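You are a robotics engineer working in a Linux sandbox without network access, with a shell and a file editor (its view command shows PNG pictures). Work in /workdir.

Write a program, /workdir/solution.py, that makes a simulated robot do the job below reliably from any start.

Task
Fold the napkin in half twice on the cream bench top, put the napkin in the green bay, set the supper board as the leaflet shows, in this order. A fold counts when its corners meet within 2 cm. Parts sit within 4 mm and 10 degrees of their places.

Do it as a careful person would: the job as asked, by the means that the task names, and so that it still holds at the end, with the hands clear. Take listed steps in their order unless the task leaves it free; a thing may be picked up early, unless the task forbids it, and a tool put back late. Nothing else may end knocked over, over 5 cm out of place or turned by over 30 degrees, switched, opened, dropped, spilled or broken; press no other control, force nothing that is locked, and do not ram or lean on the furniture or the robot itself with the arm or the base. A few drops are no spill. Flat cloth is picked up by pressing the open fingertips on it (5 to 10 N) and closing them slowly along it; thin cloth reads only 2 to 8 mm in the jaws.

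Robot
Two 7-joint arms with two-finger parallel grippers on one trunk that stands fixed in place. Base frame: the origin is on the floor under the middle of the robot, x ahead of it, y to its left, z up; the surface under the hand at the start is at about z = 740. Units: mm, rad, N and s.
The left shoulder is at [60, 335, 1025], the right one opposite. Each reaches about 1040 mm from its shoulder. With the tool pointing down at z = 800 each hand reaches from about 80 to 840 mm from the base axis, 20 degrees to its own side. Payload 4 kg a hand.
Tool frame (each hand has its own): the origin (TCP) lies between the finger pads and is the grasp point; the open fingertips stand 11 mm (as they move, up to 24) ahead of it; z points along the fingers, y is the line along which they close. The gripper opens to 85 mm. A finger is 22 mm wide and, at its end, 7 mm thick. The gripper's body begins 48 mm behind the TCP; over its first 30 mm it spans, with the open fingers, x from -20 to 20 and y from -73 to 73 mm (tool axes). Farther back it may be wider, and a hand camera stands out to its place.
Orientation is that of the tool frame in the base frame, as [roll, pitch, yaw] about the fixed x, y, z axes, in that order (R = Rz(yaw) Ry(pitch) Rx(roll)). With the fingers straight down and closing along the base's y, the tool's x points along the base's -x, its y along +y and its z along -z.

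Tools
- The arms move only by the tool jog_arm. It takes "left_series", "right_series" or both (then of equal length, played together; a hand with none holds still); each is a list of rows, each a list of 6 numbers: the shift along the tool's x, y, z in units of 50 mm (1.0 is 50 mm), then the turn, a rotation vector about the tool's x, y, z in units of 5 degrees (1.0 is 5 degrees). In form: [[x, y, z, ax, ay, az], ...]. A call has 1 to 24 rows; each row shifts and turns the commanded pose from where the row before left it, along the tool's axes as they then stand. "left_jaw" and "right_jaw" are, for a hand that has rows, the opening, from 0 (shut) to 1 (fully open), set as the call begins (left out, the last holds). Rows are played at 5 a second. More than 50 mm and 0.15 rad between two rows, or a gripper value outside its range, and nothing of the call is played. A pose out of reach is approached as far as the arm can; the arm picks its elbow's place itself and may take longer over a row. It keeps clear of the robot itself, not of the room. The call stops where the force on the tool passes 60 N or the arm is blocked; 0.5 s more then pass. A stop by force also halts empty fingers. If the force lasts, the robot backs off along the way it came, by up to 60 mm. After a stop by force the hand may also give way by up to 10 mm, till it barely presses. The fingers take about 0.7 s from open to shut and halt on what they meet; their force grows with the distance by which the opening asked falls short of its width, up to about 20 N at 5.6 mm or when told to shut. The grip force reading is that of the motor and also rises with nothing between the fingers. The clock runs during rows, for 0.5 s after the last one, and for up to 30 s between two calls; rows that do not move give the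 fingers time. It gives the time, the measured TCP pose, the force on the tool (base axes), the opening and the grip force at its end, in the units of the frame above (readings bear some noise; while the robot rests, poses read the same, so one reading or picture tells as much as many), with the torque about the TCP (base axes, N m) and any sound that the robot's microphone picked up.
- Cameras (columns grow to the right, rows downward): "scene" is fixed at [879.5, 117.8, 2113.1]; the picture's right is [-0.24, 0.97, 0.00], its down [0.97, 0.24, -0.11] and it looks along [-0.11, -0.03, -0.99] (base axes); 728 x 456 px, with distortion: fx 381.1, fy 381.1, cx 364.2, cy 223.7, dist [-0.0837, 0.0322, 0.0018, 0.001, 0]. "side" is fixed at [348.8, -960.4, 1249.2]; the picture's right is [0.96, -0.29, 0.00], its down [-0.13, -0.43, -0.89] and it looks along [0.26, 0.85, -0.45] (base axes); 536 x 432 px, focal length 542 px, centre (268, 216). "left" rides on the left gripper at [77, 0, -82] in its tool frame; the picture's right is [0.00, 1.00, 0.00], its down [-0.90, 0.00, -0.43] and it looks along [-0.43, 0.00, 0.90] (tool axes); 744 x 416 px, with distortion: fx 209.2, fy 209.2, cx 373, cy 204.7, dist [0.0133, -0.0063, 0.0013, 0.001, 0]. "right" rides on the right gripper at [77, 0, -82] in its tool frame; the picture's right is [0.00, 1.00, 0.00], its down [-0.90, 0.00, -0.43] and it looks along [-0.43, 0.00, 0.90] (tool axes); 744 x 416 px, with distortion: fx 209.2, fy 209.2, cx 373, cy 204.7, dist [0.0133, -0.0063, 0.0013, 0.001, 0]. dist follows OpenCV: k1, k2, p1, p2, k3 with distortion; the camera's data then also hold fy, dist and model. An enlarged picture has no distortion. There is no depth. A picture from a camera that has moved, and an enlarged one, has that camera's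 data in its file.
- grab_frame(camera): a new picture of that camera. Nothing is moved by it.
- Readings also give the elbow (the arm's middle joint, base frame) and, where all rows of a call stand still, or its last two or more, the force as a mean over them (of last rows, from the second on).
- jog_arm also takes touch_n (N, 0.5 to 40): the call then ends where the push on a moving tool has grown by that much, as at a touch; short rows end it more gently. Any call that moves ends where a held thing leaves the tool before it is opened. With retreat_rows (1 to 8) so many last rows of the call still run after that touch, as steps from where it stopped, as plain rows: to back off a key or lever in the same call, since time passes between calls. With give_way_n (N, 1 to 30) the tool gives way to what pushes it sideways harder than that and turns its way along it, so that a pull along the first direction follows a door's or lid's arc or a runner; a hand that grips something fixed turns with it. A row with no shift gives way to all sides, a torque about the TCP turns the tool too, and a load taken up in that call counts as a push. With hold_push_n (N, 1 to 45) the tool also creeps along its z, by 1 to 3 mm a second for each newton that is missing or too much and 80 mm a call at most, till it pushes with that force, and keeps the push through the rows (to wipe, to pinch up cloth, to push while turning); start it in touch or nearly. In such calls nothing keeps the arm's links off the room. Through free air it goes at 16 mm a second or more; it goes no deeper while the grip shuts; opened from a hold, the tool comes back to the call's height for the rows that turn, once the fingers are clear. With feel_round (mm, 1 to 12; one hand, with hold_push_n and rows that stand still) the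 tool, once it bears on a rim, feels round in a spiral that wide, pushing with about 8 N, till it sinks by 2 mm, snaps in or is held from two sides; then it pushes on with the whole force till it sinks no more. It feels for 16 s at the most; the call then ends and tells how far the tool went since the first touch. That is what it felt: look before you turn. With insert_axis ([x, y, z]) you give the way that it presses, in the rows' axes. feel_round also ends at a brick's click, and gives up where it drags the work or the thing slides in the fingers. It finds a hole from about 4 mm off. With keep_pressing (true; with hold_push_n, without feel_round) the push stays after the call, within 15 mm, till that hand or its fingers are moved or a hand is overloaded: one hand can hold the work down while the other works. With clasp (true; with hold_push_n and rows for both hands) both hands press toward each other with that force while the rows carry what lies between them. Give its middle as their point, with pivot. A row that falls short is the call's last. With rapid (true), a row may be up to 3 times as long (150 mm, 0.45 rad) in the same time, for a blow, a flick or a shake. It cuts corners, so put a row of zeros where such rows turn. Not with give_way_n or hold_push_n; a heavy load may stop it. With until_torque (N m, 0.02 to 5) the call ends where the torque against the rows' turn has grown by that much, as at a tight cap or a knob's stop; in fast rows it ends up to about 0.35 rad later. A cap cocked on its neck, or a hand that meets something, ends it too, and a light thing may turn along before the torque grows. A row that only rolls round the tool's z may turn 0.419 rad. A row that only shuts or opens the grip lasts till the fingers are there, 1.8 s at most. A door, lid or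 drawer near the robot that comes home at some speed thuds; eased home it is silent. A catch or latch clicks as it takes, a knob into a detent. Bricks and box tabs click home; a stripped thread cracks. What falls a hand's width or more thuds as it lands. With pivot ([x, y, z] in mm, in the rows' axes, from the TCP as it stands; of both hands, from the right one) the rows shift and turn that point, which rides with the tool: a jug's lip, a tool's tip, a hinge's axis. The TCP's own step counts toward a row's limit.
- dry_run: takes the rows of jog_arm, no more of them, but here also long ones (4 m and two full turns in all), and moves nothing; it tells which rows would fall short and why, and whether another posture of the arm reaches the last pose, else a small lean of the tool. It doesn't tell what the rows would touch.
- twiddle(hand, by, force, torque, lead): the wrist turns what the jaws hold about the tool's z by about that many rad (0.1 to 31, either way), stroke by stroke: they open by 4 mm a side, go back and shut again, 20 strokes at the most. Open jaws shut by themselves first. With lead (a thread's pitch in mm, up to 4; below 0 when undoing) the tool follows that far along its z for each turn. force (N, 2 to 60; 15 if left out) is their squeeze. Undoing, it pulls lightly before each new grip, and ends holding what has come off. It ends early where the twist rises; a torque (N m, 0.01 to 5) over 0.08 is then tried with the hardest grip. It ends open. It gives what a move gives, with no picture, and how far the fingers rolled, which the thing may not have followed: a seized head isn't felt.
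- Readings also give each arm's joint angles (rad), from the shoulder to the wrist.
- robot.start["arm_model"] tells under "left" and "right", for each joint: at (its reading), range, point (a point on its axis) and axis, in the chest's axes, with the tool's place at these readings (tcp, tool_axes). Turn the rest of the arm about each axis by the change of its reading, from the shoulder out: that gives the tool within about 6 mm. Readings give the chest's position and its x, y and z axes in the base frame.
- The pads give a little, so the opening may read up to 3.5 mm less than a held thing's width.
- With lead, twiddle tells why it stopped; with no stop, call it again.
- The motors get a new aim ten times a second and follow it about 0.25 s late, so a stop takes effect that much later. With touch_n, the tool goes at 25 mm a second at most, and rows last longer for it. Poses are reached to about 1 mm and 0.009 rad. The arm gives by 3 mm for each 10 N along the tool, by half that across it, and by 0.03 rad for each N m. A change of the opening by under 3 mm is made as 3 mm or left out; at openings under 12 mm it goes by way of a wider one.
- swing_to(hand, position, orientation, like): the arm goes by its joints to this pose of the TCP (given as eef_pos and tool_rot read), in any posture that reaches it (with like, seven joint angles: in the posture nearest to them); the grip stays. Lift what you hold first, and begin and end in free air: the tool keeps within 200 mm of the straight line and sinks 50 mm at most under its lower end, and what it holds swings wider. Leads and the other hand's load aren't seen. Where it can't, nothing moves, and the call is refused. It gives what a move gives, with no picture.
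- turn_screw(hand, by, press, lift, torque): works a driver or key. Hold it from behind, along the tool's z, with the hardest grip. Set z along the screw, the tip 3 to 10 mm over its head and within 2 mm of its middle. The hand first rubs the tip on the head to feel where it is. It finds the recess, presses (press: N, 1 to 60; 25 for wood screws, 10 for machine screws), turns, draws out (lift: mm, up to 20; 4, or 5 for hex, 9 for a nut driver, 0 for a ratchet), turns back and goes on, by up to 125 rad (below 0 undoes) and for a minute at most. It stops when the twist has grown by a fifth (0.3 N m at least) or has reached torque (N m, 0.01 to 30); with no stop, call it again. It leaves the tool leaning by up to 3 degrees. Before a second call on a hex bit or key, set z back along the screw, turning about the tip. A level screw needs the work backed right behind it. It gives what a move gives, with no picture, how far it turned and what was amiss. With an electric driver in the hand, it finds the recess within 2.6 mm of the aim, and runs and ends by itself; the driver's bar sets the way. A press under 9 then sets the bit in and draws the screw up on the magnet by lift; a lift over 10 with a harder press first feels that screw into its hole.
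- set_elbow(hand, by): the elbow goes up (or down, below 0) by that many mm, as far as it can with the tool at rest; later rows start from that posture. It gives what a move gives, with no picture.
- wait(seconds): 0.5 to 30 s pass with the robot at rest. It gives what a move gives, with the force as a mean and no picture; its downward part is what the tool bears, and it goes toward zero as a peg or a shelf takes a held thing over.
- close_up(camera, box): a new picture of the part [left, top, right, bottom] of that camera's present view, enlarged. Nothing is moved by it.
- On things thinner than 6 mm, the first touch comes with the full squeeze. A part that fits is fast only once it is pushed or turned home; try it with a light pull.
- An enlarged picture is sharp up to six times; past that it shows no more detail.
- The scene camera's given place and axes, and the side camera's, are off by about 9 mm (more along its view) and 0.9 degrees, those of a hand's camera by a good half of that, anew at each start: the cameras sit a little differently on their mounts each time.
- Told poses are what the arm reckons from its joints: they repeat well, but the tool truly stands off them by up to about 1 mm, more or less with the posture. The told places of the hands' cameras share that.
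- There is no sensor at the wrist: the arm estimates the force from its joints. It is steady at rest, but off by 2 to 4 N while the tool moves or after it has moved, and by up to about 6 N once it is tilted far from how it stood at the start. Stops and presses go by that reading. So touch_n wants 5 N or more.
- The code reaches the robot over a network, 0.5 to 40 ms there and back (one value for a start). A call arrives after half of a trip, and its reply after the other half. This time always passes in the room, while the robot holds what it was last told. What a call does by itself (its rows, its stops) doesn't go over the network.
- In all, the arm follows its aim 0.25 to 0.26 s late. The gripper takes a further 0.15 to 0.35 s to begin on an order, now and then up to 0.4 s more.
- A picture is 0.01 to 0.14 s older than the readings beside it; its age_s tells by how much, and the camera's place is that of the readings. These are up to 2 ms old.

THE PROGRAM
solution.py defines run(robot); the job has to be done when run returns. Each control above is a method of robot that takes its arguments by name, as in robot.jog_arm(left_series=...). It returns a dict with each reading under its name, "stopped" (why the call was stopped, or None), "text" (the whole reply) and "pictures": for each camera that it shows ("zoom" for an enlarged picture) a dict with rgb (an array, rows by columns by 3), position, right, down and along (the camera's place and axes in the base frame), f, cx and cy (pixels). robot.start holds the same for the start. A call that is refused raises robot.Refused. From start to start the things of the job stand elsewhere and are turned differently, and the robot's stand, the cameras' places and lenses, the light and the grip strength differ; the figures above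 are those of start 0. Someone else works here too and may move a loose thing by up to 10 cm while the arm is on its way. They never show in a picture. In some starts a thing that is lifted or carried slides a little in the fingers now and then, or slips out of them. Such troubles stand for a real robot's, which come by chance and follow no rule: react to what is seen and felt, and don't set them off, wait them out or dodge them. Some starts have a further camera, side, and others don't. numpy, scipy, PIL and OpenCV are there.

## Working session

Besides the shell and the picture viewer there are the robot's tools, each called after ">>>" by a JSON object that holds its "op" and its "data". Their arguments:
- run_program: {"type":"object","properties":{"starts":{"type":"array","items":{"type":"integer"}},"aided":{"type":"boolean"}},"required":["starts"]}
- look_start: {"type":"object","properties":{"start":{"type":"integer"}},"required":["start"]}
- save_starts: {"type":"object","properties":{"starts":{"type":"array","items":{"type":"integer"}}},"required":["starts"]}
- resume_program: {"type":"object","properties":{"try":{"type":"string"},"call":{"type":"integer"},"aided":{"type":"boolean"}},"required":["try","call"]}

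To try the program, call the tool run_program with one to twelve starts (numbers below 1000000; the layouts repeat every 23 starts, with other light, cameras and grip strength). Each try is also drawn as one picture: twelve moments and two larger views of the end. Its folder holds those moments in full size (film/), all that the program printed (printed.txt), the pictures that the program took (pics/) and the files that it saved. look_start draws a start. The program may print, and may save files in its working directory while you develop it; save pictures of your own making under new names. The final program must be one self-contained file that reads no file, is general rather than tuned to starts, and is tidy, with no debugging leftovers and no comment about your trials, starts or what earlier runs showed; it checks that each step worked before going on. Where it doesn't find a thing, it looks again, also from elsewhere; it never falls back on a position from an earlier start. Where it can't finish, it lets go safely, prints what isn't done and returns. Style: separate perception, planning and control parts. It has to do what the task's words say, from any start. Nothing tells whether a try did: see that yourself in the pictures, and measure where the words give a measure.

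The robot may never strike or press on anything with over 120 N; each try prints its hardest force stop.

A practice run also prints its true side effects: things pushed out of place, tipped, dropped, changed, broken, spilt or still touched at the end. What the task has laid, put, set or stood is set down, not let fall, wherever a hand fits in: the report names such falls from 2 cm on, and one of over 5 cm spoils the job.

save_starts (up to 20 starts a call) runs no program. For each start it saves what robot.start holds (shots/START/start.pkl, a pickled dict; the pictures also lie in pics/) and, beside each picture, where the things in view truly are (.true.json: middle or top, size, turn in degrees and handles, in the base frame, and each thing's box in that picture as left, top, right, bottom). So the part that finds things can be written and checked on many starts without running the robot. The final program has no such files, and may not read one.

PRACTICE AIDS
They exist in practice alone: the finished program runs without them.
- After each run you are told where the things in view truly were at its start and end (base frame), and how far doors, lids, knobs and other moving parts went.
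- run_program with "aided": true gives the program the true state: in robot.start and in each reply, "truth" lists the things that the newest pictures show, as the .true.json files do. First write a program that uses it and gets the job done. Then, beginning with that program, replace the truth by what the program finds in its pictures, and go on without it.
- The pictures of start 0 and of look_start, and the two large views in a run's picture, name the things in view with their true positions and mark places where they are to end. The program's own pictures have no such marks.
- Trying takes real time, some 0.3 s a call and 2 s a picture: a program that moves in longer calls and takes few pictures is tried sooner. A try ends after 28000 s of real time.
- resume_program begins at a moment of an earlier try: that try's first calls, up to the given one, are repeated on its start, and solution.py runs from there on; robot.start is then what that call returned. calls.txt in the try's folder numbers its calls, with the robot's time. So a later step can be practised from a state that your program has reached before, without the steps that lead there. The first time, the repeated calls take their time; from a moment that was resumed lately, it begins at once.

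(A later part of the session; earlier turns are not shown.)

```bash
cd /workdir && cat src/4_perception_cloth.py; cat e99.py; cat mk.sh; cat final.py
```

```text
# ---------------------------------------------------------------- the napkin

def find_front(view, front):
    """Corrects a frame on the bench's front edge by a view from over the bench. None if the edge doesn't show."""
    xs, ys = np.arange(-45, 45.1, 0.5), np.arange(-300, 301, 5.0)
    warmth = view.sample(view.rgb[..., 0] - view.rgb[..., 2], front.out([[(x, y, 0) for x in xs] for y in ys]))
    rise = np.nan_to_num(warmth[:, 8:] - warmth[:, :-8])
    shows = rise.max(1) > 12
    if shows.sum() < 40:
        return None
    xs, ys = xs[rise.argmax(1) + 4][shows], ys[shows]
    fit = least_squares(lambda line: line[0] - line[1] * ys / LEVER - xs, [np.median(xs), 0], loss="cauchy")
    return front.along(fit.x[0]).turned(fit.x[1] / LEVER) if np.sum(np.abs(fit.fun) < 1.5) > 35 else None


@dataclass
class Tip:
    """A point of the napkin's outline. `lattice` tells how much it looks like a true corner."""
    p: np.ndarray
    outward: float
    angle: float
    lattice: float

    @property
    def plain(self):
        """A corner that lies flat shows its cell."""
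        return self.lattice > 0.42

    @property
    def true(self):
        """A pleated corner is sharper than any fold's end."""
        return self.plain or self.angle < 1.3

    @property
    def spot(self):
        """Where it is pinched."""
        return above(self.p - INSET * toward(self.outward))


@dataclass
class Hem:
    """An edge of the napkin: a frame at its middle with x pointing into the cloth, and half its length."""
    frame: Pose
    half: float
    flaws: tuple = (0.0, 0.0)   # how far its left and its right corner are out of true

    @staticmethod
    def between(left, right, flaws=(0.0, 0.0)):
        return Hem(Pose.level((left + right) / 2, bearing(left - right) - np.pi / 2), norm(flat(left - right)) / 2, flaws)

    @property
    def whole(self):
        """Whether it is a whole side of the napkin, and not the end of the once folded strip."""
        return self.half > SIDE / 3

    @property
    def height(self):
        return 2.0 if self.whole else 4.5

    @property
    def fault(self):
        """The worst of its flaws, counting what it lacks in length."""
        return max(*self.flaws, abs(self.half - (SIDE - 6 if self.whole else STRIP[0]) / 2))

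    def corners(self):
        return self.frame.out([(0, side * self.half, 0) for side in SIDES])

    def at(self, frame):
        return replace(self, frame=frame)


class Cloth:
    """The napkin as it shows from above: its outline, and the white lines on it."""
    STEP = 1.5

    def __init__(self, view, frame, half):
        self.frame, self.half = frame, half
        points = grid(frame, half, half, self.STEP)
        red, yellow = view.sample(view.red, points), view.sample(view.yellow, points)
        mask = ((red > 0.5) & (yellow < 0.3) | (red > 0.33) & (yellow < 0.06)).astype(np.uint8)
        mask = cv2.morphologyEx(cv2.morphologyEx(mask, cv2.MORPH_CLOSE, disc(9)), cv2.MORPH_OPEN, disc(3))
        contours = cv2.findContours(mask, cv2.RETR_EXTERNAL, cv2.CHAIN_APPROX_NONE)[0]
        contour = max(contours, key=cv2.contourArea, default=np.zeros((1, 1, 2), np.int32))
        self.mask = cv2.drawContours(np.zeros_like(mask), [contour], 0, 1, -1)
        self.share = self.mask.sum() * (self.STEP / SIDE) ** 2
        if self.share < 0.05:
            raise Unseen("the napkin does not show")
        unseen = np.pad(np.isnan(red), 1, constant_values=True)
        self.whole = not np.any(unseen & (cv2.dilate(np.pad(self.mask, 1), disc(5)) > 0))
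        self.middle = points[self.mask > 0].mean(0)
        self.white = np.nan_to_num(1 - red / np.nanpercentile(red[self.mask > 0], 65))
        self.outline = self.even(points[contour[:, 0, 1], contour[:, 0, 0]])

    @staticmethod
    def even(points, pitch=2.0):
        """A closed line, smoothed and counterclockwise, with its points evenly spaced."""
        points = sum(np.roll(points, shift, 0) for shift in (-1, 0, 1)) / 3
        if np.cross(points - points[0], np.roll(points, -1, 0) - points[0])[:, 2].sum() < 0:
            points = points[::-1]
        points = np.vstack([points, points[:1]])
        along = np.r_[0, np.cumsum(np.linalg.norm(np.diff(points, axis=0), axis=1))]
        return np.column_stack([np.interp(np.arange(0, along[-1], pitch), along, axis) for axis in points.T])

    def sample(self, image, points):
        """One of its images at a two-dimensional array of points."""
        cells = ((self.frame.into(points)[..., :2] + self.half) / self.STEP - 0.5).astype(np.float32)
        return cv2.remap(image.astype(np.float32), cells[..., 1], cells[..., 0], cv2.INTER_LINEAR)

    def depth(self, point, outward):
        """How far the napkin goes back from a point."""
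        return float(np.max((point - self.outline) @ toward(outward)))

    def reach(self, frame):
        """How far the outline goes along a frame's x axis; 0 if it doesn't cross that."""
        local = frame.into(self.outline)
        near = local[np.abs(local[:, 1]) < 9, 0]
        return float(np.median(near[near > near.max() - 15])) if near.size else 0.0

    def white_line(self, frame):
        """The x of the white line that crosses a frame's x axis close by its origin; NaN if none shows."""
        offsets = np.arange(-18, 18.1, 0.5)
        points = frame.out([[(x, y, 0) for x in offsets] for y in range(-18, 19, 2)])
        profile = np.median(self.sample(self.white, points), axis=0)
        weights = np.maximum(profile - 0.6 * profile.max(), 0) * (np.abs(offsets - offsets[profile.argmax()]) < 7)
        return float(weights @ offsets / weights.sum()) if profile.max() - profile.min() > 0.25 else np.nan

    def ledge(self, frame, line=1):
        """How far the outline lies past the top layer's hem that a frame's x axis points to, by a white line."""
        return 6 - self.white_line(frame.along(self.reach(frame) - HEM - (line - 1) * CELL - 6))

    def within_corner(self, frame, side):
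        """Frames within the corner near a frame's origin that point to its two edges: back along x, and to that side."""
        inner = frame.along(32, -32 * side)
        for _ in range(2):
            inner = inner.along(32 - self.reach(inner.turned(np.pi)))
            inner = inner.along(0, side * (self.reach(inner.turned(side * np.pi / 2)) - 32))
        return inner.turned(np.pi), inner.turned(side * np.pi / 2)

    def corner(self, hem, side, front):
        """Where a corner of a hem truly lies, and how far it is out of true.

        Of two layers the mean counts. A hem that droops past the bench's front edge is
        measured by its second white line, and counts as if it stuck straight out.
        """
        back, aside = self.within_corner(hem.frame.along(0, side * hem.half), side)
        outward = back.R[:, 0] + aside.R[:, 0]
        square = back.p + 32 * outward
        near = self.outline[np.argsort(np.linalg.norm(self.outline - square, axis=1))]
        tip = near[np.argmax(near[:15] @ outward)] + 1.5 * outward
        ledges = np.nan_to_num([self.ledge(back), self.ledge(aside)], nan=CELL / 2)
        insets = np.clip(ledges - 3, 0, 16) / 2
        if front.into(near[:70])[:, 0].min() < -4:
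            tip, ledges[0] = square, 0.0
            insets[0] = np.nan_to_num(-11 - self.white_line(back.along(32 + 11 - HEM - CELL)))
        flaw = max(np.abs(ledges).max(), norm(flat(tip - square)))
        return above(tip - insets[0] * back.R[:, 0] - insets[1] * aside.R[:, 0]), float(flaw)

    def hem(self, expected, front):
        """The hem that lies about where one is expected."""
        for _ in range(2):
            points, flaws = zip(*(self.corner(expected, side, front) for side in SIDES))
            expected = Hem.between(*points, flaws)
        return expected

    def gap(self, frame, side, folds):
        """How far apart the napkin's own corners lie, after so many folds, at the corner near a frame's origin.

        Where a fold lies behind a hem, a lower layer that doesn't show lacks what the top one has too much.
        """
        misses = []
        for index, edge in enumerate(self.within_corner(frame, side)):
            excess = self.reach(edge) + self.reach(edge.turned(np.pi)) - HALF_FOLDED
            misses.append(max(abs(np.nan_to_num(self.ledge(edge), nan=SIDE)), 1.4 * excess * (index < folds)))
        return float(np.hypot(*misses))

    def box(self):
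        """The rectangle that fits the outline: its frame, with x along the shorter side, and half sizes."""
        middle, sides, degrees = cv2.minAreaRect(self.outline[:, :2].astype(np.float32))

        def misses(values):
            local = np.abs(Pose.level(values[:2], values[2] / LEVER).into(self.outline)[:, :2])
            return (local - values[3:]).max(1)

        start = [*middle, np.radians(degrees) * LEVER, *np.divide(sides, 2)]
        x, y, turn, *half = least_squares(misses, start, loss="cauchy", f_scale=3.0).x
        frame = Pose.level((x, y), turn / LEVER + np.pi / 2 * (half[0] > half[1]))
        return frame, np.sort(half)

    def askew(self, *sides):
        """By how much its outline differs from a rectangle with these sides, the shorter first."""
        frame, half = self.box()
        misses = (np.abs(frame.into(self.outline)[:, :2]) - half).max(1)
        return float(max(np.abs(2 * half - sides).max(), np.percentile(np.abs(misses), 90)))

    def line_strength(self, corner, edge, across):
        """How plainly a white line runs along an edge, a cell away from it."""
        along = np.linspace(6, 62, 20)
        offsets = np.array([(near, near + slant) for near in np.arange(31, 45, 1.5) for slant in np.arange(-9, 10, 3)])
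        away = offsets[:, :1] + (offsets[:, 1:] - offsets[:, :1]) * along / 62
        points = corner + along[:, None] * edge + away[..., None] * across
        line = self.sample(self.white, points) - self.sample(self.white, points - 9 * across)
        return float(np.percentile(line, 30, axis=1).max())

    def tips(self):
        """The outline's sharp points, the likeliest true corner first."""
        line = self.outline
        ahead, behind = (np.roll(line, -24 * sign, 0) - np.roll(line, -4 * sign, 0) for sign in (1, -1))
        angles = np.arctan2(np.cross(ahead, behind)[:, 2], (ahead * behind).sum(1)) % (2 * np.pi)
        bulge = np.cross(np.roll(line, -9, 0) - line, np.roll(line, 9, 0) - line)[:, 2] / -np.linalg.norm(
            np.roll(line, -9, 0) - np.roll(line, 9, 0), axis=1)
        tips = []
        for index in np.argsort(bulge):
            if bulge[index] > -4.5:
                break
            if angles[index] < 2.4 and all(norm(line[index] - tip.p) > 35 for tip in tips):
                first, second = unit(ahead[index]), unit(behind[index])
                outward = bearing(first) + angles[index] / 2 + np.pi
                point = line[index] + 3 * toward(outward)
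                lattice = min(self.line_strength(point, first, second), self.line_strength(point, second, first))
                tips.append(Tip(point, wrap(outward), angles[index], lattice))
        return sorted(tips, key=lambda tip: -tip.lattice)

    def hems(self):
        """The edges that may be whole hems of the napkin. A corner that doesn't show plainly counts as flawed."""
        found = []
        for left, right in permutations(self.tips(), 2):
            hem = Hem.between(left.p, right.p, tuple(0.0 if tip.plain else 12.0 if tip.true else 30.0 for tip in (left, right)))
            askew = [wrap(tip.outward - hem.frame.yaw - side * 0.75 * np.pi) for tip, side in zip((left, right), SIDES)]
            if (0.8 < 2 * hem.half / SIDE < 1.07 and np.abs(askew).max() < 0.6 and sum(hem.flaws) < 50
                    and hem.frame.into(self.outline)[:, 0].min() > -40):
                found.append(hem)
        return found


def run(robot):
    rig, f = quick(robot)
    f.side = SIDES[HANDS.index(f.hand)]
    E = true_bench().along(-350); C = E.into(true_corners()); near = C[C[:, 0] < 20]
    y = near[:, 1].mean() - f.side * 75
    f.front = E.along(0, y)
    hem = f.sight(Hem(f.front.along(-LIP), 75))
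    follow = rig.follow
    def spy(ways, step=45.0, turn=0.145, opening=None, **o):
        if step == 6.5:
            n = len(ways[f.hand])
            for a, b in ((0, 1), (1, 5), (5, 9), (9, 10), (10, n)) if n > 9 else ((0, 1), (1, 5), (5, 9)):
                follow({h: w[a:b] for h, w in ways.items()}, step, turn, opening, **o)
                DBG('   scoop', b, TIPV(rig, f.hand, str(b), 60), LOCAL(f.front), [f.front.into(rig.pose(h).p).round() for h in ways])
            return
        return follow(ways, step, turn, opening, **o)
    rig.follow = spy
    lower, made = f.double(hem, 13)
    rig.look("scene")
    DBG('FOLD2', made, GAPS(true_corners()), LOCAL(f.front))
    print('\n'.join(l[:150] for l in open('log.txt').read().split('\n') if l.split() and l.split()[0] in ('hem', 'scoop', 'FOLD2', 'lower', 'not', 'STOP', 'refused', 'short')), *[l[-100:] for l in open('log.txt') if 'shut' in l])
cat src/[1-9]*.py devlib.py "$@" > solution.py; python3 -m py_compile solution.py
# builds the tidy solution.py
import glob,ast,builtins,re
text=''.join(open(f).read() for f in sorted(glob.glob('src/[1-9]*.py')))
text='\n'.join(l for l in text.split('\n') if not l.strip().startswith('DBG(')).rstrip('\n')+'\n'
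tree=ast.parse(text)
stores={n.id for n in ast.walk(tree) if isinstance(n,ast.Name) and not isinstance(n.ctx,ast.Load)}
stores|={n.name for n in ast.walk(tree) if isinstance(n,(ast.FunctionDef,ast.ClassDef))}|{n.arg for n in ast.walk(tree) if isinstance(n,ast.arg)}
stores|={(a.asname or a.name) for n in ast.walk(tree) if isinstance(n,(ast.Import,ast.ImportFrom)) for a in n.names}|{n.name for n in ast.walk(tree) if isinstance(n,ast.ExceptHandler)}
loads={n.id for n in ast.walk(tree) if isinstance(n,ast.Name) and isinstance(n.ctx,ast.Load)}
attrs={n.attr for n in ast.walk(tree) if isinstance(n,ast.Attribute) and isinstance(n.ctx,ast.Load)}
print('undefined',loads-stores-set(dir(builtins)))
print('unused',{s for s in stores-loads-attrs if s and not s.startswith('_')}-{'run'})
for f in ast.walk(tree):
    if isinstance(f,ast.FunctionDef):
        st={n.id for n in ast.walk(f) if isinstance(n,ast.Name) and isinstance(n.ctx,ast.Store)}|{a.arg for a in f.args.args}
        ld={n.id for n in ast.walk(f) if isinstance(n,ast.Name) and isinstance(n.ctx,ast.Load)}
        if st-ld-{'_','self'}: print('  unused in',f.name,st-ld-{'_','self'})
print('lines',text.count('\n'),'longest',max(map(len,text.split('\n'))))
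open('solution.py','w').write(text)
```

```bash
cd /workdir && cat src/7_control.py; cat devlib.py | cut -c1-260 | grep -v "^CAL\[" ; cat ed.py; cat dev_full.py
```

```text
# ======================================================================================
# Control
# ======================================================================================

STILL = [[0.0] * 6]
TOUCH = 5.0
TWISTED = (0.9, 1.7, 0.9, 1.7, 1.7, 1.7, 1.7)   # how far each joint may be from the plain posture


class Rig:
    """The robot's arms and cameras."""

    def __init__(self, robot):
        self.robot = robot
        self.reading = start = robot.start
        self.arms = {hand: Arm(start["arm_model"][hand], np.array(start["chest position"])) for hand in HANDS}
        self.mounts = {camera: np.zeros(6) for camera in start["pictures"]}
        self.tints = {camera: np.zeros(2) for camera in start["pictures"]}
        self.lenses = {camera: View(picture, np.zeros(6), (0, 0)) for camera, picture in start["pictures"].items()}
        self.cameras = {hand: self.pose(hand).inverse() @ self.lenses[hand].told for hand in HANDS}

    def pose(self, hand):
        return Pose(np.array(self.reading[hand + "_eef_pos"], float),
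                    Rotation.from_euler("xyz", self.reading[hand + "_tool_rot"]).as_matrix())

    def width(self, hand):
        return self.reading[hand + "_width"]

    def holds(self, *hands):
        """Whether there is cloth between the shut fingers of all these hands."""
        return all(self.width(hand) > 0.6 for hand in hands)

    def look(self, camera, points=None):
        """An enlarged view that holds these points, or the whole view."""
        lens = self.lenses[camera]
        size = np.array(lens.rgb.shape[1::-1])
        low, high = np.zeros(2), size
        if points is not None:
            if camera in HANDS:
                lens.told = self.pose(camera) @ self.cameras[camera]
            lens.remount(self.mounts[camera])
            pixels = np.clip(lens.project(np.reshape(points, (-1, 3))), 0, size)
            half = size / 2 * np.clip(np.max(np.ptp(pixels, axis=0) / size), 1 / 6, 1)
            middle = np.clip((pixels.min(0) + pixels.max(0)) / 2, half, size - half)
            low, high = middle - half, middle + half
        return self.enlarge(camera, (*low, *high))

    def enlarge(self, camera, box):
        reply = self.robot.close_up(camera=camera, box=[int(round(value)) for value in box])
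        return View(reply["pictures"]["zoom"], self.mounts[camera], self.tints[camera])

    def play(self, rows, opening=None, **options):
        """Plays the rows of each hand. Returns why they were stopped, or None."""
        for first in range(0, len(next(iter(rows.values()))), 24):
            series = {hand + "_series": rows[hand][first:first + 24] for hand in rows}
            if opening is not None:
                series.update({hand + "_jaw": float(np.clip(opening / OPENING, 0, 1)) for hand in rows})
            self.reading = self.robot.jog_arm(**series, **options)
            if self.reading["stopped"]:
                break
        return self.reading["stopped"]

    def rows(self, ways, step, turn):
        """The rows that take the hands through their lists of poses, in step with each other."""
        now = {hand: self.pose(hand) for hand in ways}
        rows = {hand: [] for hand in ways}
        for goals in zip(*ways.values()):
            legs = {hand: (goal.p - now[hand].p, rotvec(now[hand].R.T @ goal.R)) for hand, goal in zip(ways, goals)}
            count = int(np.ceil(max(max(norm(shift) / step, norm(twist) / turn) for shift, twist in legs.values()) - 1e-4))
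            for hand, (shift, twist) in legs.items():
                for index in range(count):
                    axes = now[hand].R @ rot(twist * index / count)
                    rows[hand].append((np.r_[shift @ axes / 50, twist / np.radians(5)] / count).tolist())
            now = dict(zip(ways, goals))
        return {hand: rows[hand] or STILL for hand in rows}

    def follow(self, ways, step=45.0, turn=0.145, opening=None, **options):
        return self.play(self.rows(ways, step, turn), opening, **options)

    def could_follow(self, hand, poses):
        """Whether a hand would get through these poses from where it stands. Nothing moves."""
        rows = self.rows({hand: poses[::-1 - len(poses) // 24][::-1]}, 1000, np.pi)[hand]
        reply = self.robot.dry_run(**{hand + "_series": rows})
        DBG("   dry", reply["text"][:150]) if "every row" not in reply["text"] else None
        return hand + " hand would fall short" not in reply

    def move(self, hand, *poses, **options):
        return self.follow({hand: poses}, **options)

    def way(self, hand, goal, start=None):
        return self.arms[hand].way(start or self.pose(hand), goal, self.reading[hand + "_joint angles"][6])

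    def travel(self, hand, goal, clear=140.0, **options):
        """Goes to a pose by way of at least this height over the bench."""
        start, arm = self.pose(hand), self.arms[hand]
        if norm(flat(goal.p - start.p)) < 25 and norm(rotvec(start.R.T @ goal.R)) < 0.2:
            return self.move(hand, goal, **options)
        ends = [pose.raised(max(0.0, TOP + clear - pose.p[2])) for pose in (start, goal)]
        stop = self.move(hand, ends[0], *self.way(hand, ends[1], ends[0]), goal, **options)
        if stop or (arm.reaches(goal) and norm(self.pose(hand).p - goal.p) > 15):
            self.move(hand, self.pose(hand).raised(30))
            stop = self.move(hand, *self.way(hand, ends[1]), goal)
        return stop

    def settle(self, hand, goal, **options):
        """Goes to a pose nearby and corrects till the tool is there."""
        for _ in range(3):
            self.move(hand, goal, **options)
            if norm(self.pose(hand).p - goal.p) < 0.3:
                break

    def pause(self, hands, rows=1, opening=None, **options):
        return self.play({hand: STILL * rows for hand in hands}, opening, **options)

    def grip(self, hands, opening, **options):
        """Sends the fingers to an opening and waits till they have come to rest."""
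        self.pause(hands, 4, opening, **options)
        for _ in range(8):
            before = [self.width(hand) for hand in hands]
            self.pause(hands, 2, **options)
            if np.allclose([self.width(hand) for hand in hands], before, atol=0.35):
                break

    def touch(self, hand, goal, slack, step=3.0):
        """Goes toward a pose till the tool meets something.

        The force reading can feign a touch, so one that comes more than `slack` early must repeat.
        """
        for _ in range(4):
            before = self.pose(hand).p
            stopped = self.move(hand, goal, step=step, touch_n=TOUCH)
            here = self.pose(hand).p
            if not stopped or norm(here - goal.p) < slack or norm(here - before) < 0.8:
                break

    def downward(self, *hands):
        """Straight down, in the axes of these hands' tools as nearly as may be."""
        return unit(sum(-UP @ self.pose(hand).R for hand in hands)).tolist()

    def swing(self, hand, goal):
        """Goes to a pose in free air by the joints, into the arm's plainest posture. Returns whether that could be done."""
        with suppress(self.robot.Refused):
            self.reading = self.robot.swing_to(hand=hand, position=goal.p.tolist(), like=self.arms[hand].posture(goal),
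                                               orientation=Rotation.from_matrix(goal.R).as_euler("xyz").tolist())
        return self.is_at(hand, goal)

    def rest(self, *hands):
        """Takes hands out of the way, and out of any twisted posture."""
        for hand in hands:
            arm = self.arms[hand]
            goal = arm.rest_pose()
            if norm(self.pose(hand).p - goal.p) > 20:
                self.travel(hand, goal, clear=250)
                angles = np.array(self.reading[hand + "_joint angles"])
                if angles[5] < 0:
                    self.swing(hand, arm.rest_pose(1.3))
                if angles[5] < 0 or np.any(np.abs(angles - arm.posture(goal)) > TWISTED):
                    self.swing(hand, goal)
                    DBG("   twisted", hand, angles.round(2).tolist(), np.round(self.reading[hand + "_joint angles"], 2).tolist())

    def stand_down(self):
        """Sets down whatever the hands hold, and takes them out of the way."""
        for hand in HANDS:
            if self.holds(hand) and self.reading[hand + "_grasp_force"] > 2:
                pose = self.pose(hand)
                self.touch(hand, Pose(above(pose.p, 15), pose.R), 0, step=5)
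                self.grip([hand], self.width(hand) + 2 * SPARE)
                self.move(hand, self.pose(hand).raised(120), step=20)
        self.rest(*HANDS)

    def view_from_above(self, hand, point, distance, half, turn=0.0, lean=0.44):
        """Takes the hand's camera over a point and returns a view of the square round it."""
        pose = self.arms[hand].vantage(self.cameras[hand], point, distance, turn, lean)
        self.travel(hand, pose)
        self.pause([hand])
        return self.look(hand, point + lathe(((half, 0),), 8))

    def view_past_fingers(self, hand, point, distance):
        """Takes the hand's camera over a point and returns the part of its view that the fingers leave free."""
        self.travel(hand, self.arms[hand].vantage(self.cameras[hand], point, distance, lean=0.15, aim=0.3))
        self.pause([hand])
        lens = self.lenses[hand]
        bottom = lens.centre[1] + 0.16 * lens.f
        half = bottom / 2 * lens.rgb.shape[1] / lens.rgb.shape[0]
        return self.enlarge(hand, (lens.centre[0] - half, 0, lens.centre[0] + half, bottom))

    def hover(self, hand, goal, opening, clear=140.0, onward=()):
        """Brings a hand to a pose in free air, in another posture of the arm if it falls short there or on its way onward."""
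        self.travel(hand, goal, clear, opening=opening)
        if not self.is_at(hand, goal) or (onward and not self.could_follow(hand, onward)):
            DBG("  short", hand, self.pose(hand).p - goal.p, np.round(self.reading[hand + "_joint angles"], 2).tolist())
            self.swing(hand, goal.raised(60))
            self.move(hand, goal)
        if not self.is_at(hand, goal):
            raise Failure("the napkin is out of reach")

    def is_at(self, hand, goal):
        pose = self.pose(hand)
        return norm(pose.p - goal.p) < 8 and norm(rotvec(pose.R.T @ goal.R)) < 0.15

    def press(self, ways, opening, push):
        """Brings each hand's fingertips down on cloth, to about its way's first pose. Returns the options that keep up the push."""
        poses = {hand: way[0] for hand, way in ways.items()}
        for hand, pose in poses.items():
            self.hover(hand, pose.raised(60), opening, onward=ways[hand])
        self.follow({hand: [pose.raised(20)] for hand, pose in poses.items()}, step=20)
        bias = np.mean([self.reading[hand + "_ft_force"][2] for hand in poses])
        for hand, pose in poses.items():
            self.touch(hand, pose.raised(-10), 20)
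        hold = dict(hold_push_n=float(np.clip(push + bias / 2, 2, 35)), insert_axis=self.downward(*poses))
        self.pause(poses, 2 + int(push / 5), **hold)
        DBG("   press", bias, [(self.pose(h).p - p.p, self.reading[h + "_ft_force"], round(np.degrees(np.arccos(min(1, -p.R[2, 2]))))) for h, p in poses.items()])
        return hold

    def stroke(self, ways, opening, push):
        """Presses on cloth at each hand's first pose, slides it along through the others and lifts off."""
        hold = self.press(ways, opening, push)
        self.follow({hand: [pose.raised(self.pose(hand).p[2] - poses[0].p[2]) for pose in poses[1:]]
                     for hand, poses in ways.items()}, step=12, turn=0.1, **hold)
        self.follow({hand: [self.pose(hand).raised(70)] for hand in ways})

    def drag(self, hand, way, opening, push, step):
        """Pinches the cloth at a way's first pose and takes it through the others. Returns whether the pinch caught it."""
        hold = self.press({hand: way}, opening, push)
        self.pause([hand], 2, 0, **hold)
        for _ in range(4):
            before = self.width(hand)
            self.pause([hand], 2, **hold)
            if abs(self.width(hand) - before) < 0.35:
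                break
        self.move(hand, self.pose(hand).raised(5 + 0.3 * push), step=6)
        caught = self.holds(hand)
        DBG("  pinch", [(hand, self.width(hand), self.reading[hand + "_grasp_force"])])
        if caught:
            self.move(hand, *way[1:], step=step, turn=0.12)
        return caught

    def unpinch(self, hand, opening, push=3.0):
        """Sets a hand's pleat down and smooths it out as the fingers open."""
        if abs(self.pose(hand).R[2, 1]) < 0.08:
            self.touch(hand, self.pose(hand).raised(-35), 30)
            self.pause([hand], 3, opening, hold_push_n=push, insert_axis=self.downward(hand))
        else:
            self.move(hand, self.pose(hand).raised(-10))
            self.pause([hand], 3, 22)
        self.move(hand, self.pose(hand).raised(70), step=20)


import pickle
LOG = open('log.txt', 'w')
def DBG(*a): print(*a, file=LOG, flush=True)
LIMIT = [1e9]
class Spy:
    def __init__(s, robot):
        s.r = robot; s.start = dict(robot.start); s.Refused = robot.Refused; s.n = 0; Spy.me = s; s.truth = {}
        s.take(s.start)
        if 'scene' not in s.start['pictures'] or s.start.get('time', 0) > 0:
            s.start['pictures'] = {c: s.grab_frame(camera=c)['pictures'][c] for c in ('scene', 'left', 'right', 'side')}
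    def take(s, out):
        s.time = out.get('time', getattr(s, 'time', 0))
        if out.get('truth'):
            s.last = out['truth']
            for t in out['truth']: s.truth[t['name']] = t
    def __getattr__(s, name):
        def call(**k):
            try: out = getattr(s.r, name)(**k)
            except s.Refused as e: DBG('   refused', name, k.get('hand', ''), str(e)[:150]); raise
            s.n += 1; s.take(out)
            if out.get('stopped') and 'as much as was asked' not in out['stopped']: DBG('   STOP', s.n, out['stopped'][11:95])
            if name != 'dry_run':
                odd = {k: v for k, v in out.items() if isinstance(v, str) and k not in ('text', 'stopped') and v and not k.startswith('stopped in')}
                if odd: DBG('   NOTE', s.n, str(odd)[:260])
            if s.time > LIMIT[0]: LIMIT[0] = 1e9; raise Failure('the dev time limit')
            return out
        return call
def TRUE(kind, pose, tool):
    mid = pose.out([0, 0, kind.height / 2 if kind is not CARROT else 9.3]) if kind is not CANDLE else pose.out([0, 0, 26])
    c = [np.array(t['centre'], float) for t in getattr(Spy.me, 'last', []) if t['name'] == kind.name]
    return ('true', tool.R.T @ (min(c, key=lambda p: norm(p - mid)) - mid)) if c else ''
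def true_bench():
    t = Spy.me.truth['cream bench top']; return Pose.level(t['top'], np.radians(t['yaw'] + 90))
def true_corners(): return np.array(Spy.me.truth['napkin']['own_corners'], float) if 'napkin' in Spy.me.truth else np.zeros((4, 3))
SNAP = [0]
def snap(view, centre, yaw, tag='', half=260):
    pts = grid(Pose.level(centre, yaw), half, half, 1.0)[::-1, ::-1]
    im = np.nan_to_num(np.dstack([view.sample(view.rgb[..., k], pts) for k in (2, 1, 0)])).astype(np.uint8).copy()
    if 'napkin' in Spy.me.truth:
        for i, c in enumerate(Pose.level(centre, yaw).into(true_corners())):
            cv2.putText(im, str(i), (int(half - c[1]) + 4 * i - 6, int(half - c[0]) - 4), 0, .45, (255, 0, 0), 1); cv2.circle(im, (int(half - c[1]), int(half - c[0])), 2, (0, 255, 0), -1)
    cv2.putText(im, tag, (4, 18), 0, .6, (0, 0, 0), 2); cv2.imwrite('o%02d.png' % SNAP[0], im); SNAP[0] += 1
np.set_printoptions(precision=1, suppress=True, legacy='1.25')
def SNAPC(view, c, bench, half=330):
    fr = Pose.level(bench.out([-70, 330, 0]), bench.yaw, 2) if bench.into(c.middle)[1] > 60 else Pose.level(c.middle, bench.yaw, 2)
    pts = grid(fr, half, half, 1.5)[::-1, ::-1]
    im = np.nan_to_num(np.dstack([view.sample(view.rgb[..., k], pts) for k in (2, 1, 0)])).astype(np.uint8).copy()
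    f = lambda P: tuple(int(x) for x in ((half - fr.into(P)[:2]) / 1.5)[::-1])
    tips = c.tips(); s = ''
    for t in tips:
        cv2.line(im, f(t.p), f(t.p + 20 * toward(t.outward)), (0, 255, 255), 2); cv2.putText(im, '%d' % (100 * t.lattice), f(t.p + 30 * toward(t.outward)), 0, .6, (0, 0, 0), 2)
    if 'napkin' in Spy.me.truth:
        C = true_corners()
        for i, q in enumerate(C): cv2.circle(im, f(q), 3, (0, 255, 0), -1); cv2.putText(im, str(i), f(q), 0, .6, (255, 0, 0), 2)
        s = ' '.join('%d,%d,%d' % tuple(q) for q in bench.into(C)) + ' ' + ' '.join(f'{i}{j}:{norm(C[i] - C[j]):.0f}' for i in range(4) for j in range(i) if norm(C[i] - C[j]) < 80)
    cv2.imwrite('o%02d.png' % SNAP[0], im); SNAP[0] += 1
    fr, hf = c.box()
    return 'o%02d t%d n%d %.2f %s box %.0f %.0f | %s' % (SNAP[0] - 1, Spy.me.time, Spy.me.n, c.share, '' if c.whole else 'CUT', *(2 * hf), s)
def GAPS(C): return ' '.join(f'{i}{j}:{norm(C[i] - C[j]):.0f}' for i in range(4) for j in range(i) if norm(C[i] - C[j]) < 80)
def PEEK(rig, hand, bench):
    if 'napkin' not in Spy.me.truth: return ''
    v = rig.look(hand); cv2.imwrite('s%02d.png' % NS[0], v.rgb[::2, ::2, ::-1].astype(np.uint8)); NS[0] += 1
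    C = true_corners(); return 's%02d z ' % (NS[0] - 1) + ' '.join('%d' % (q[2] - TOP) for q in C) + ' ' + GAPS(C)
NS = [0]
def SIDEV(rig, point, half=130, tag='', cam='side'):
    if cam not in rig.lenses: cam = 'scene'
    v = rig.look(cam, point + np.array([(sx * half, sy * half, sz * half * 0.6) for sx in (-1, 1) for sy in (-1, 1) for sz in (-1, 1)]) * 0.62)
    if 'napkin' not in Spy.me.truth: return ''
    im = v.rgb[..., ::-1].astype(np.uint8).copy(); C = true_corners()
    for i, q in enumerate(v.project(C)): cv2.putText(im, str(i), tuple(int(x) for x in q), 0, .5, (255, 0, 0), 2)
    cv2.putText(im, tag, (60, 18), 0, .6, (0, 0, 0), 2); cv2.imwrite('s%02d.png' % NS[0], im); NS[0] += 1
    return 's%02d %s z ' % (NS[0] - 1, tag) + ' '.join('%d' % (q[2] - TOP) for q in C) + ' ' + GAPS(C)
class FakePlace:
    def __init__(s, rig):
        s.rig = rig; rig.look('scene'); s.bench = true_bench()
        s.board = Pose.level(s.bench.out([-110, -170, 0]), s.bench.yaw - np.pi / 2)
def quick(robot):
    rig = Rig(Spy(robot)); key = round(float(rig.lenses['left'].f), 1), round(float(rig.lenses['scene'].f), 1)
    if key in CAL:
        place = FakePlace(rig)
        for c in rig.mounts: rig.mounts[c], rig.tints[c] = (np.array(x) for x in CAL[key][c])
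    else:
        place = Workplace(rig); DBG('CAL[%r] = %r' % (key, {c: (rig.mounts[c].round(4).tolist(), rig.tints[c].round(3).tolist()) for c in rig.mounts}))
    f = Folder.__new__(Folder); f.place, f.rig = place, rig; f.middle = above(true_corners().mean(0))
    if norm(true_corners() - true_corners().mean(0)) < 400: f.middle = above(Spy.me.truth['napkin']['centre'])
    f.hands = sorted(HANDS, key=lambda hand: -norm(f.middle - rig.arms[hand].shoulder))
    f.arms = [rig.arms[h] for h in f.hands]; f.hand, f.arm = f.hands[1], f.arms[1]; f.last = None; f.pair = [rig.arms[h] for h in HANDS]
    f.room = Room(Surroundings(place.bench, place.board, []))
    return rig, f
CAL = {}
def TIPV(rig, hand, tag='', half=50):
    v = rig.look(hand, rig.pose(hand).out(np.array([(x, y, 22) for x in (-10, 45) for y in (-half, half)])))
    im = v.rgb[..., ::-1].astype(np.uint8).copy(); C = true_corners()
    cv2.putText(im, tag, (90, 30), 0, 1, (0, 0, 0), 2); cv2.imwrite('s%02d.png' % NS[0], im); NS[0] += 1
    return 's%02d %s z ' % (NS[0] - 1, tag) + ' '.join('%d' % (q[2] - TOP) for q in C) + ' ' + GAPS(C)
def LOCAL(frame): return str(frame.into(true_corners()).round().astype(int).tolist()).replace(' ', '') if 'napkin' in Spy.me.truth else ''
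NG = [0]
def SNAPG(view, c, frame):
    pts = grid(frame, 170, 170, 1.0)[::-1, ::-1]
    im = np.nan_to_num(np.dstack([view.sample(view.rgb[..., k], pts) for k in (2, 1, 0)])).astype(np.uint8).copy()
    for q in frame.into(c.outline)[::4]: cv2.circle(im, (int(170 - q[1]), int(170 - q[0])), 0, (0, 255, 255), -1)
    if 'napkin' in Spy.me.truth:
        for i, q in enumerate(frame.into(true_corners())): cv2.circle(im, (int(170 - q[1]), int(170 - q[0])), 2, (0, 255, 0), -1)
    cv2.imwrite('g%02d.png' % NG[0], im); NG[0] += 1
    return 'g%02d n%d' % (NG[0] - 1, Spy.me.n)

def FRONT(front):
    if 'cream bench top' not in Spy.me.truth: return ''
    E = true_bench().along(-350); return E.into(front.p), round(np.degrees(wrap(front.yaw - E.yaw)), 2)
def sub(path, old, new, count=1):
    s=open(path).read(); assert old in s, (path, old[:50]); open(path,'w').write(s.replace(old,new,count))
def cut(path, a, b, new):
    s=open(path).read(); i=s.index(a); j=s.index(b,i) if b else len(s); open(path,'w').write(s[:i]+new+s[j:])
G,T,V,VC,P,PC,C,JB,JC=('src/'+n+'.py' for n in '1_geometry 2_things 3_perception 4_perception_cloth 5_planning 6_planning_cloth 7_control 8_job_board 9_job_cloth'.split())
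plain_run = run
def run(robot):
    LIMIT[0] = 1500
    plain_run(Spy(robot)); DBG('END', Spy.me.n, Spy.me.time)
```

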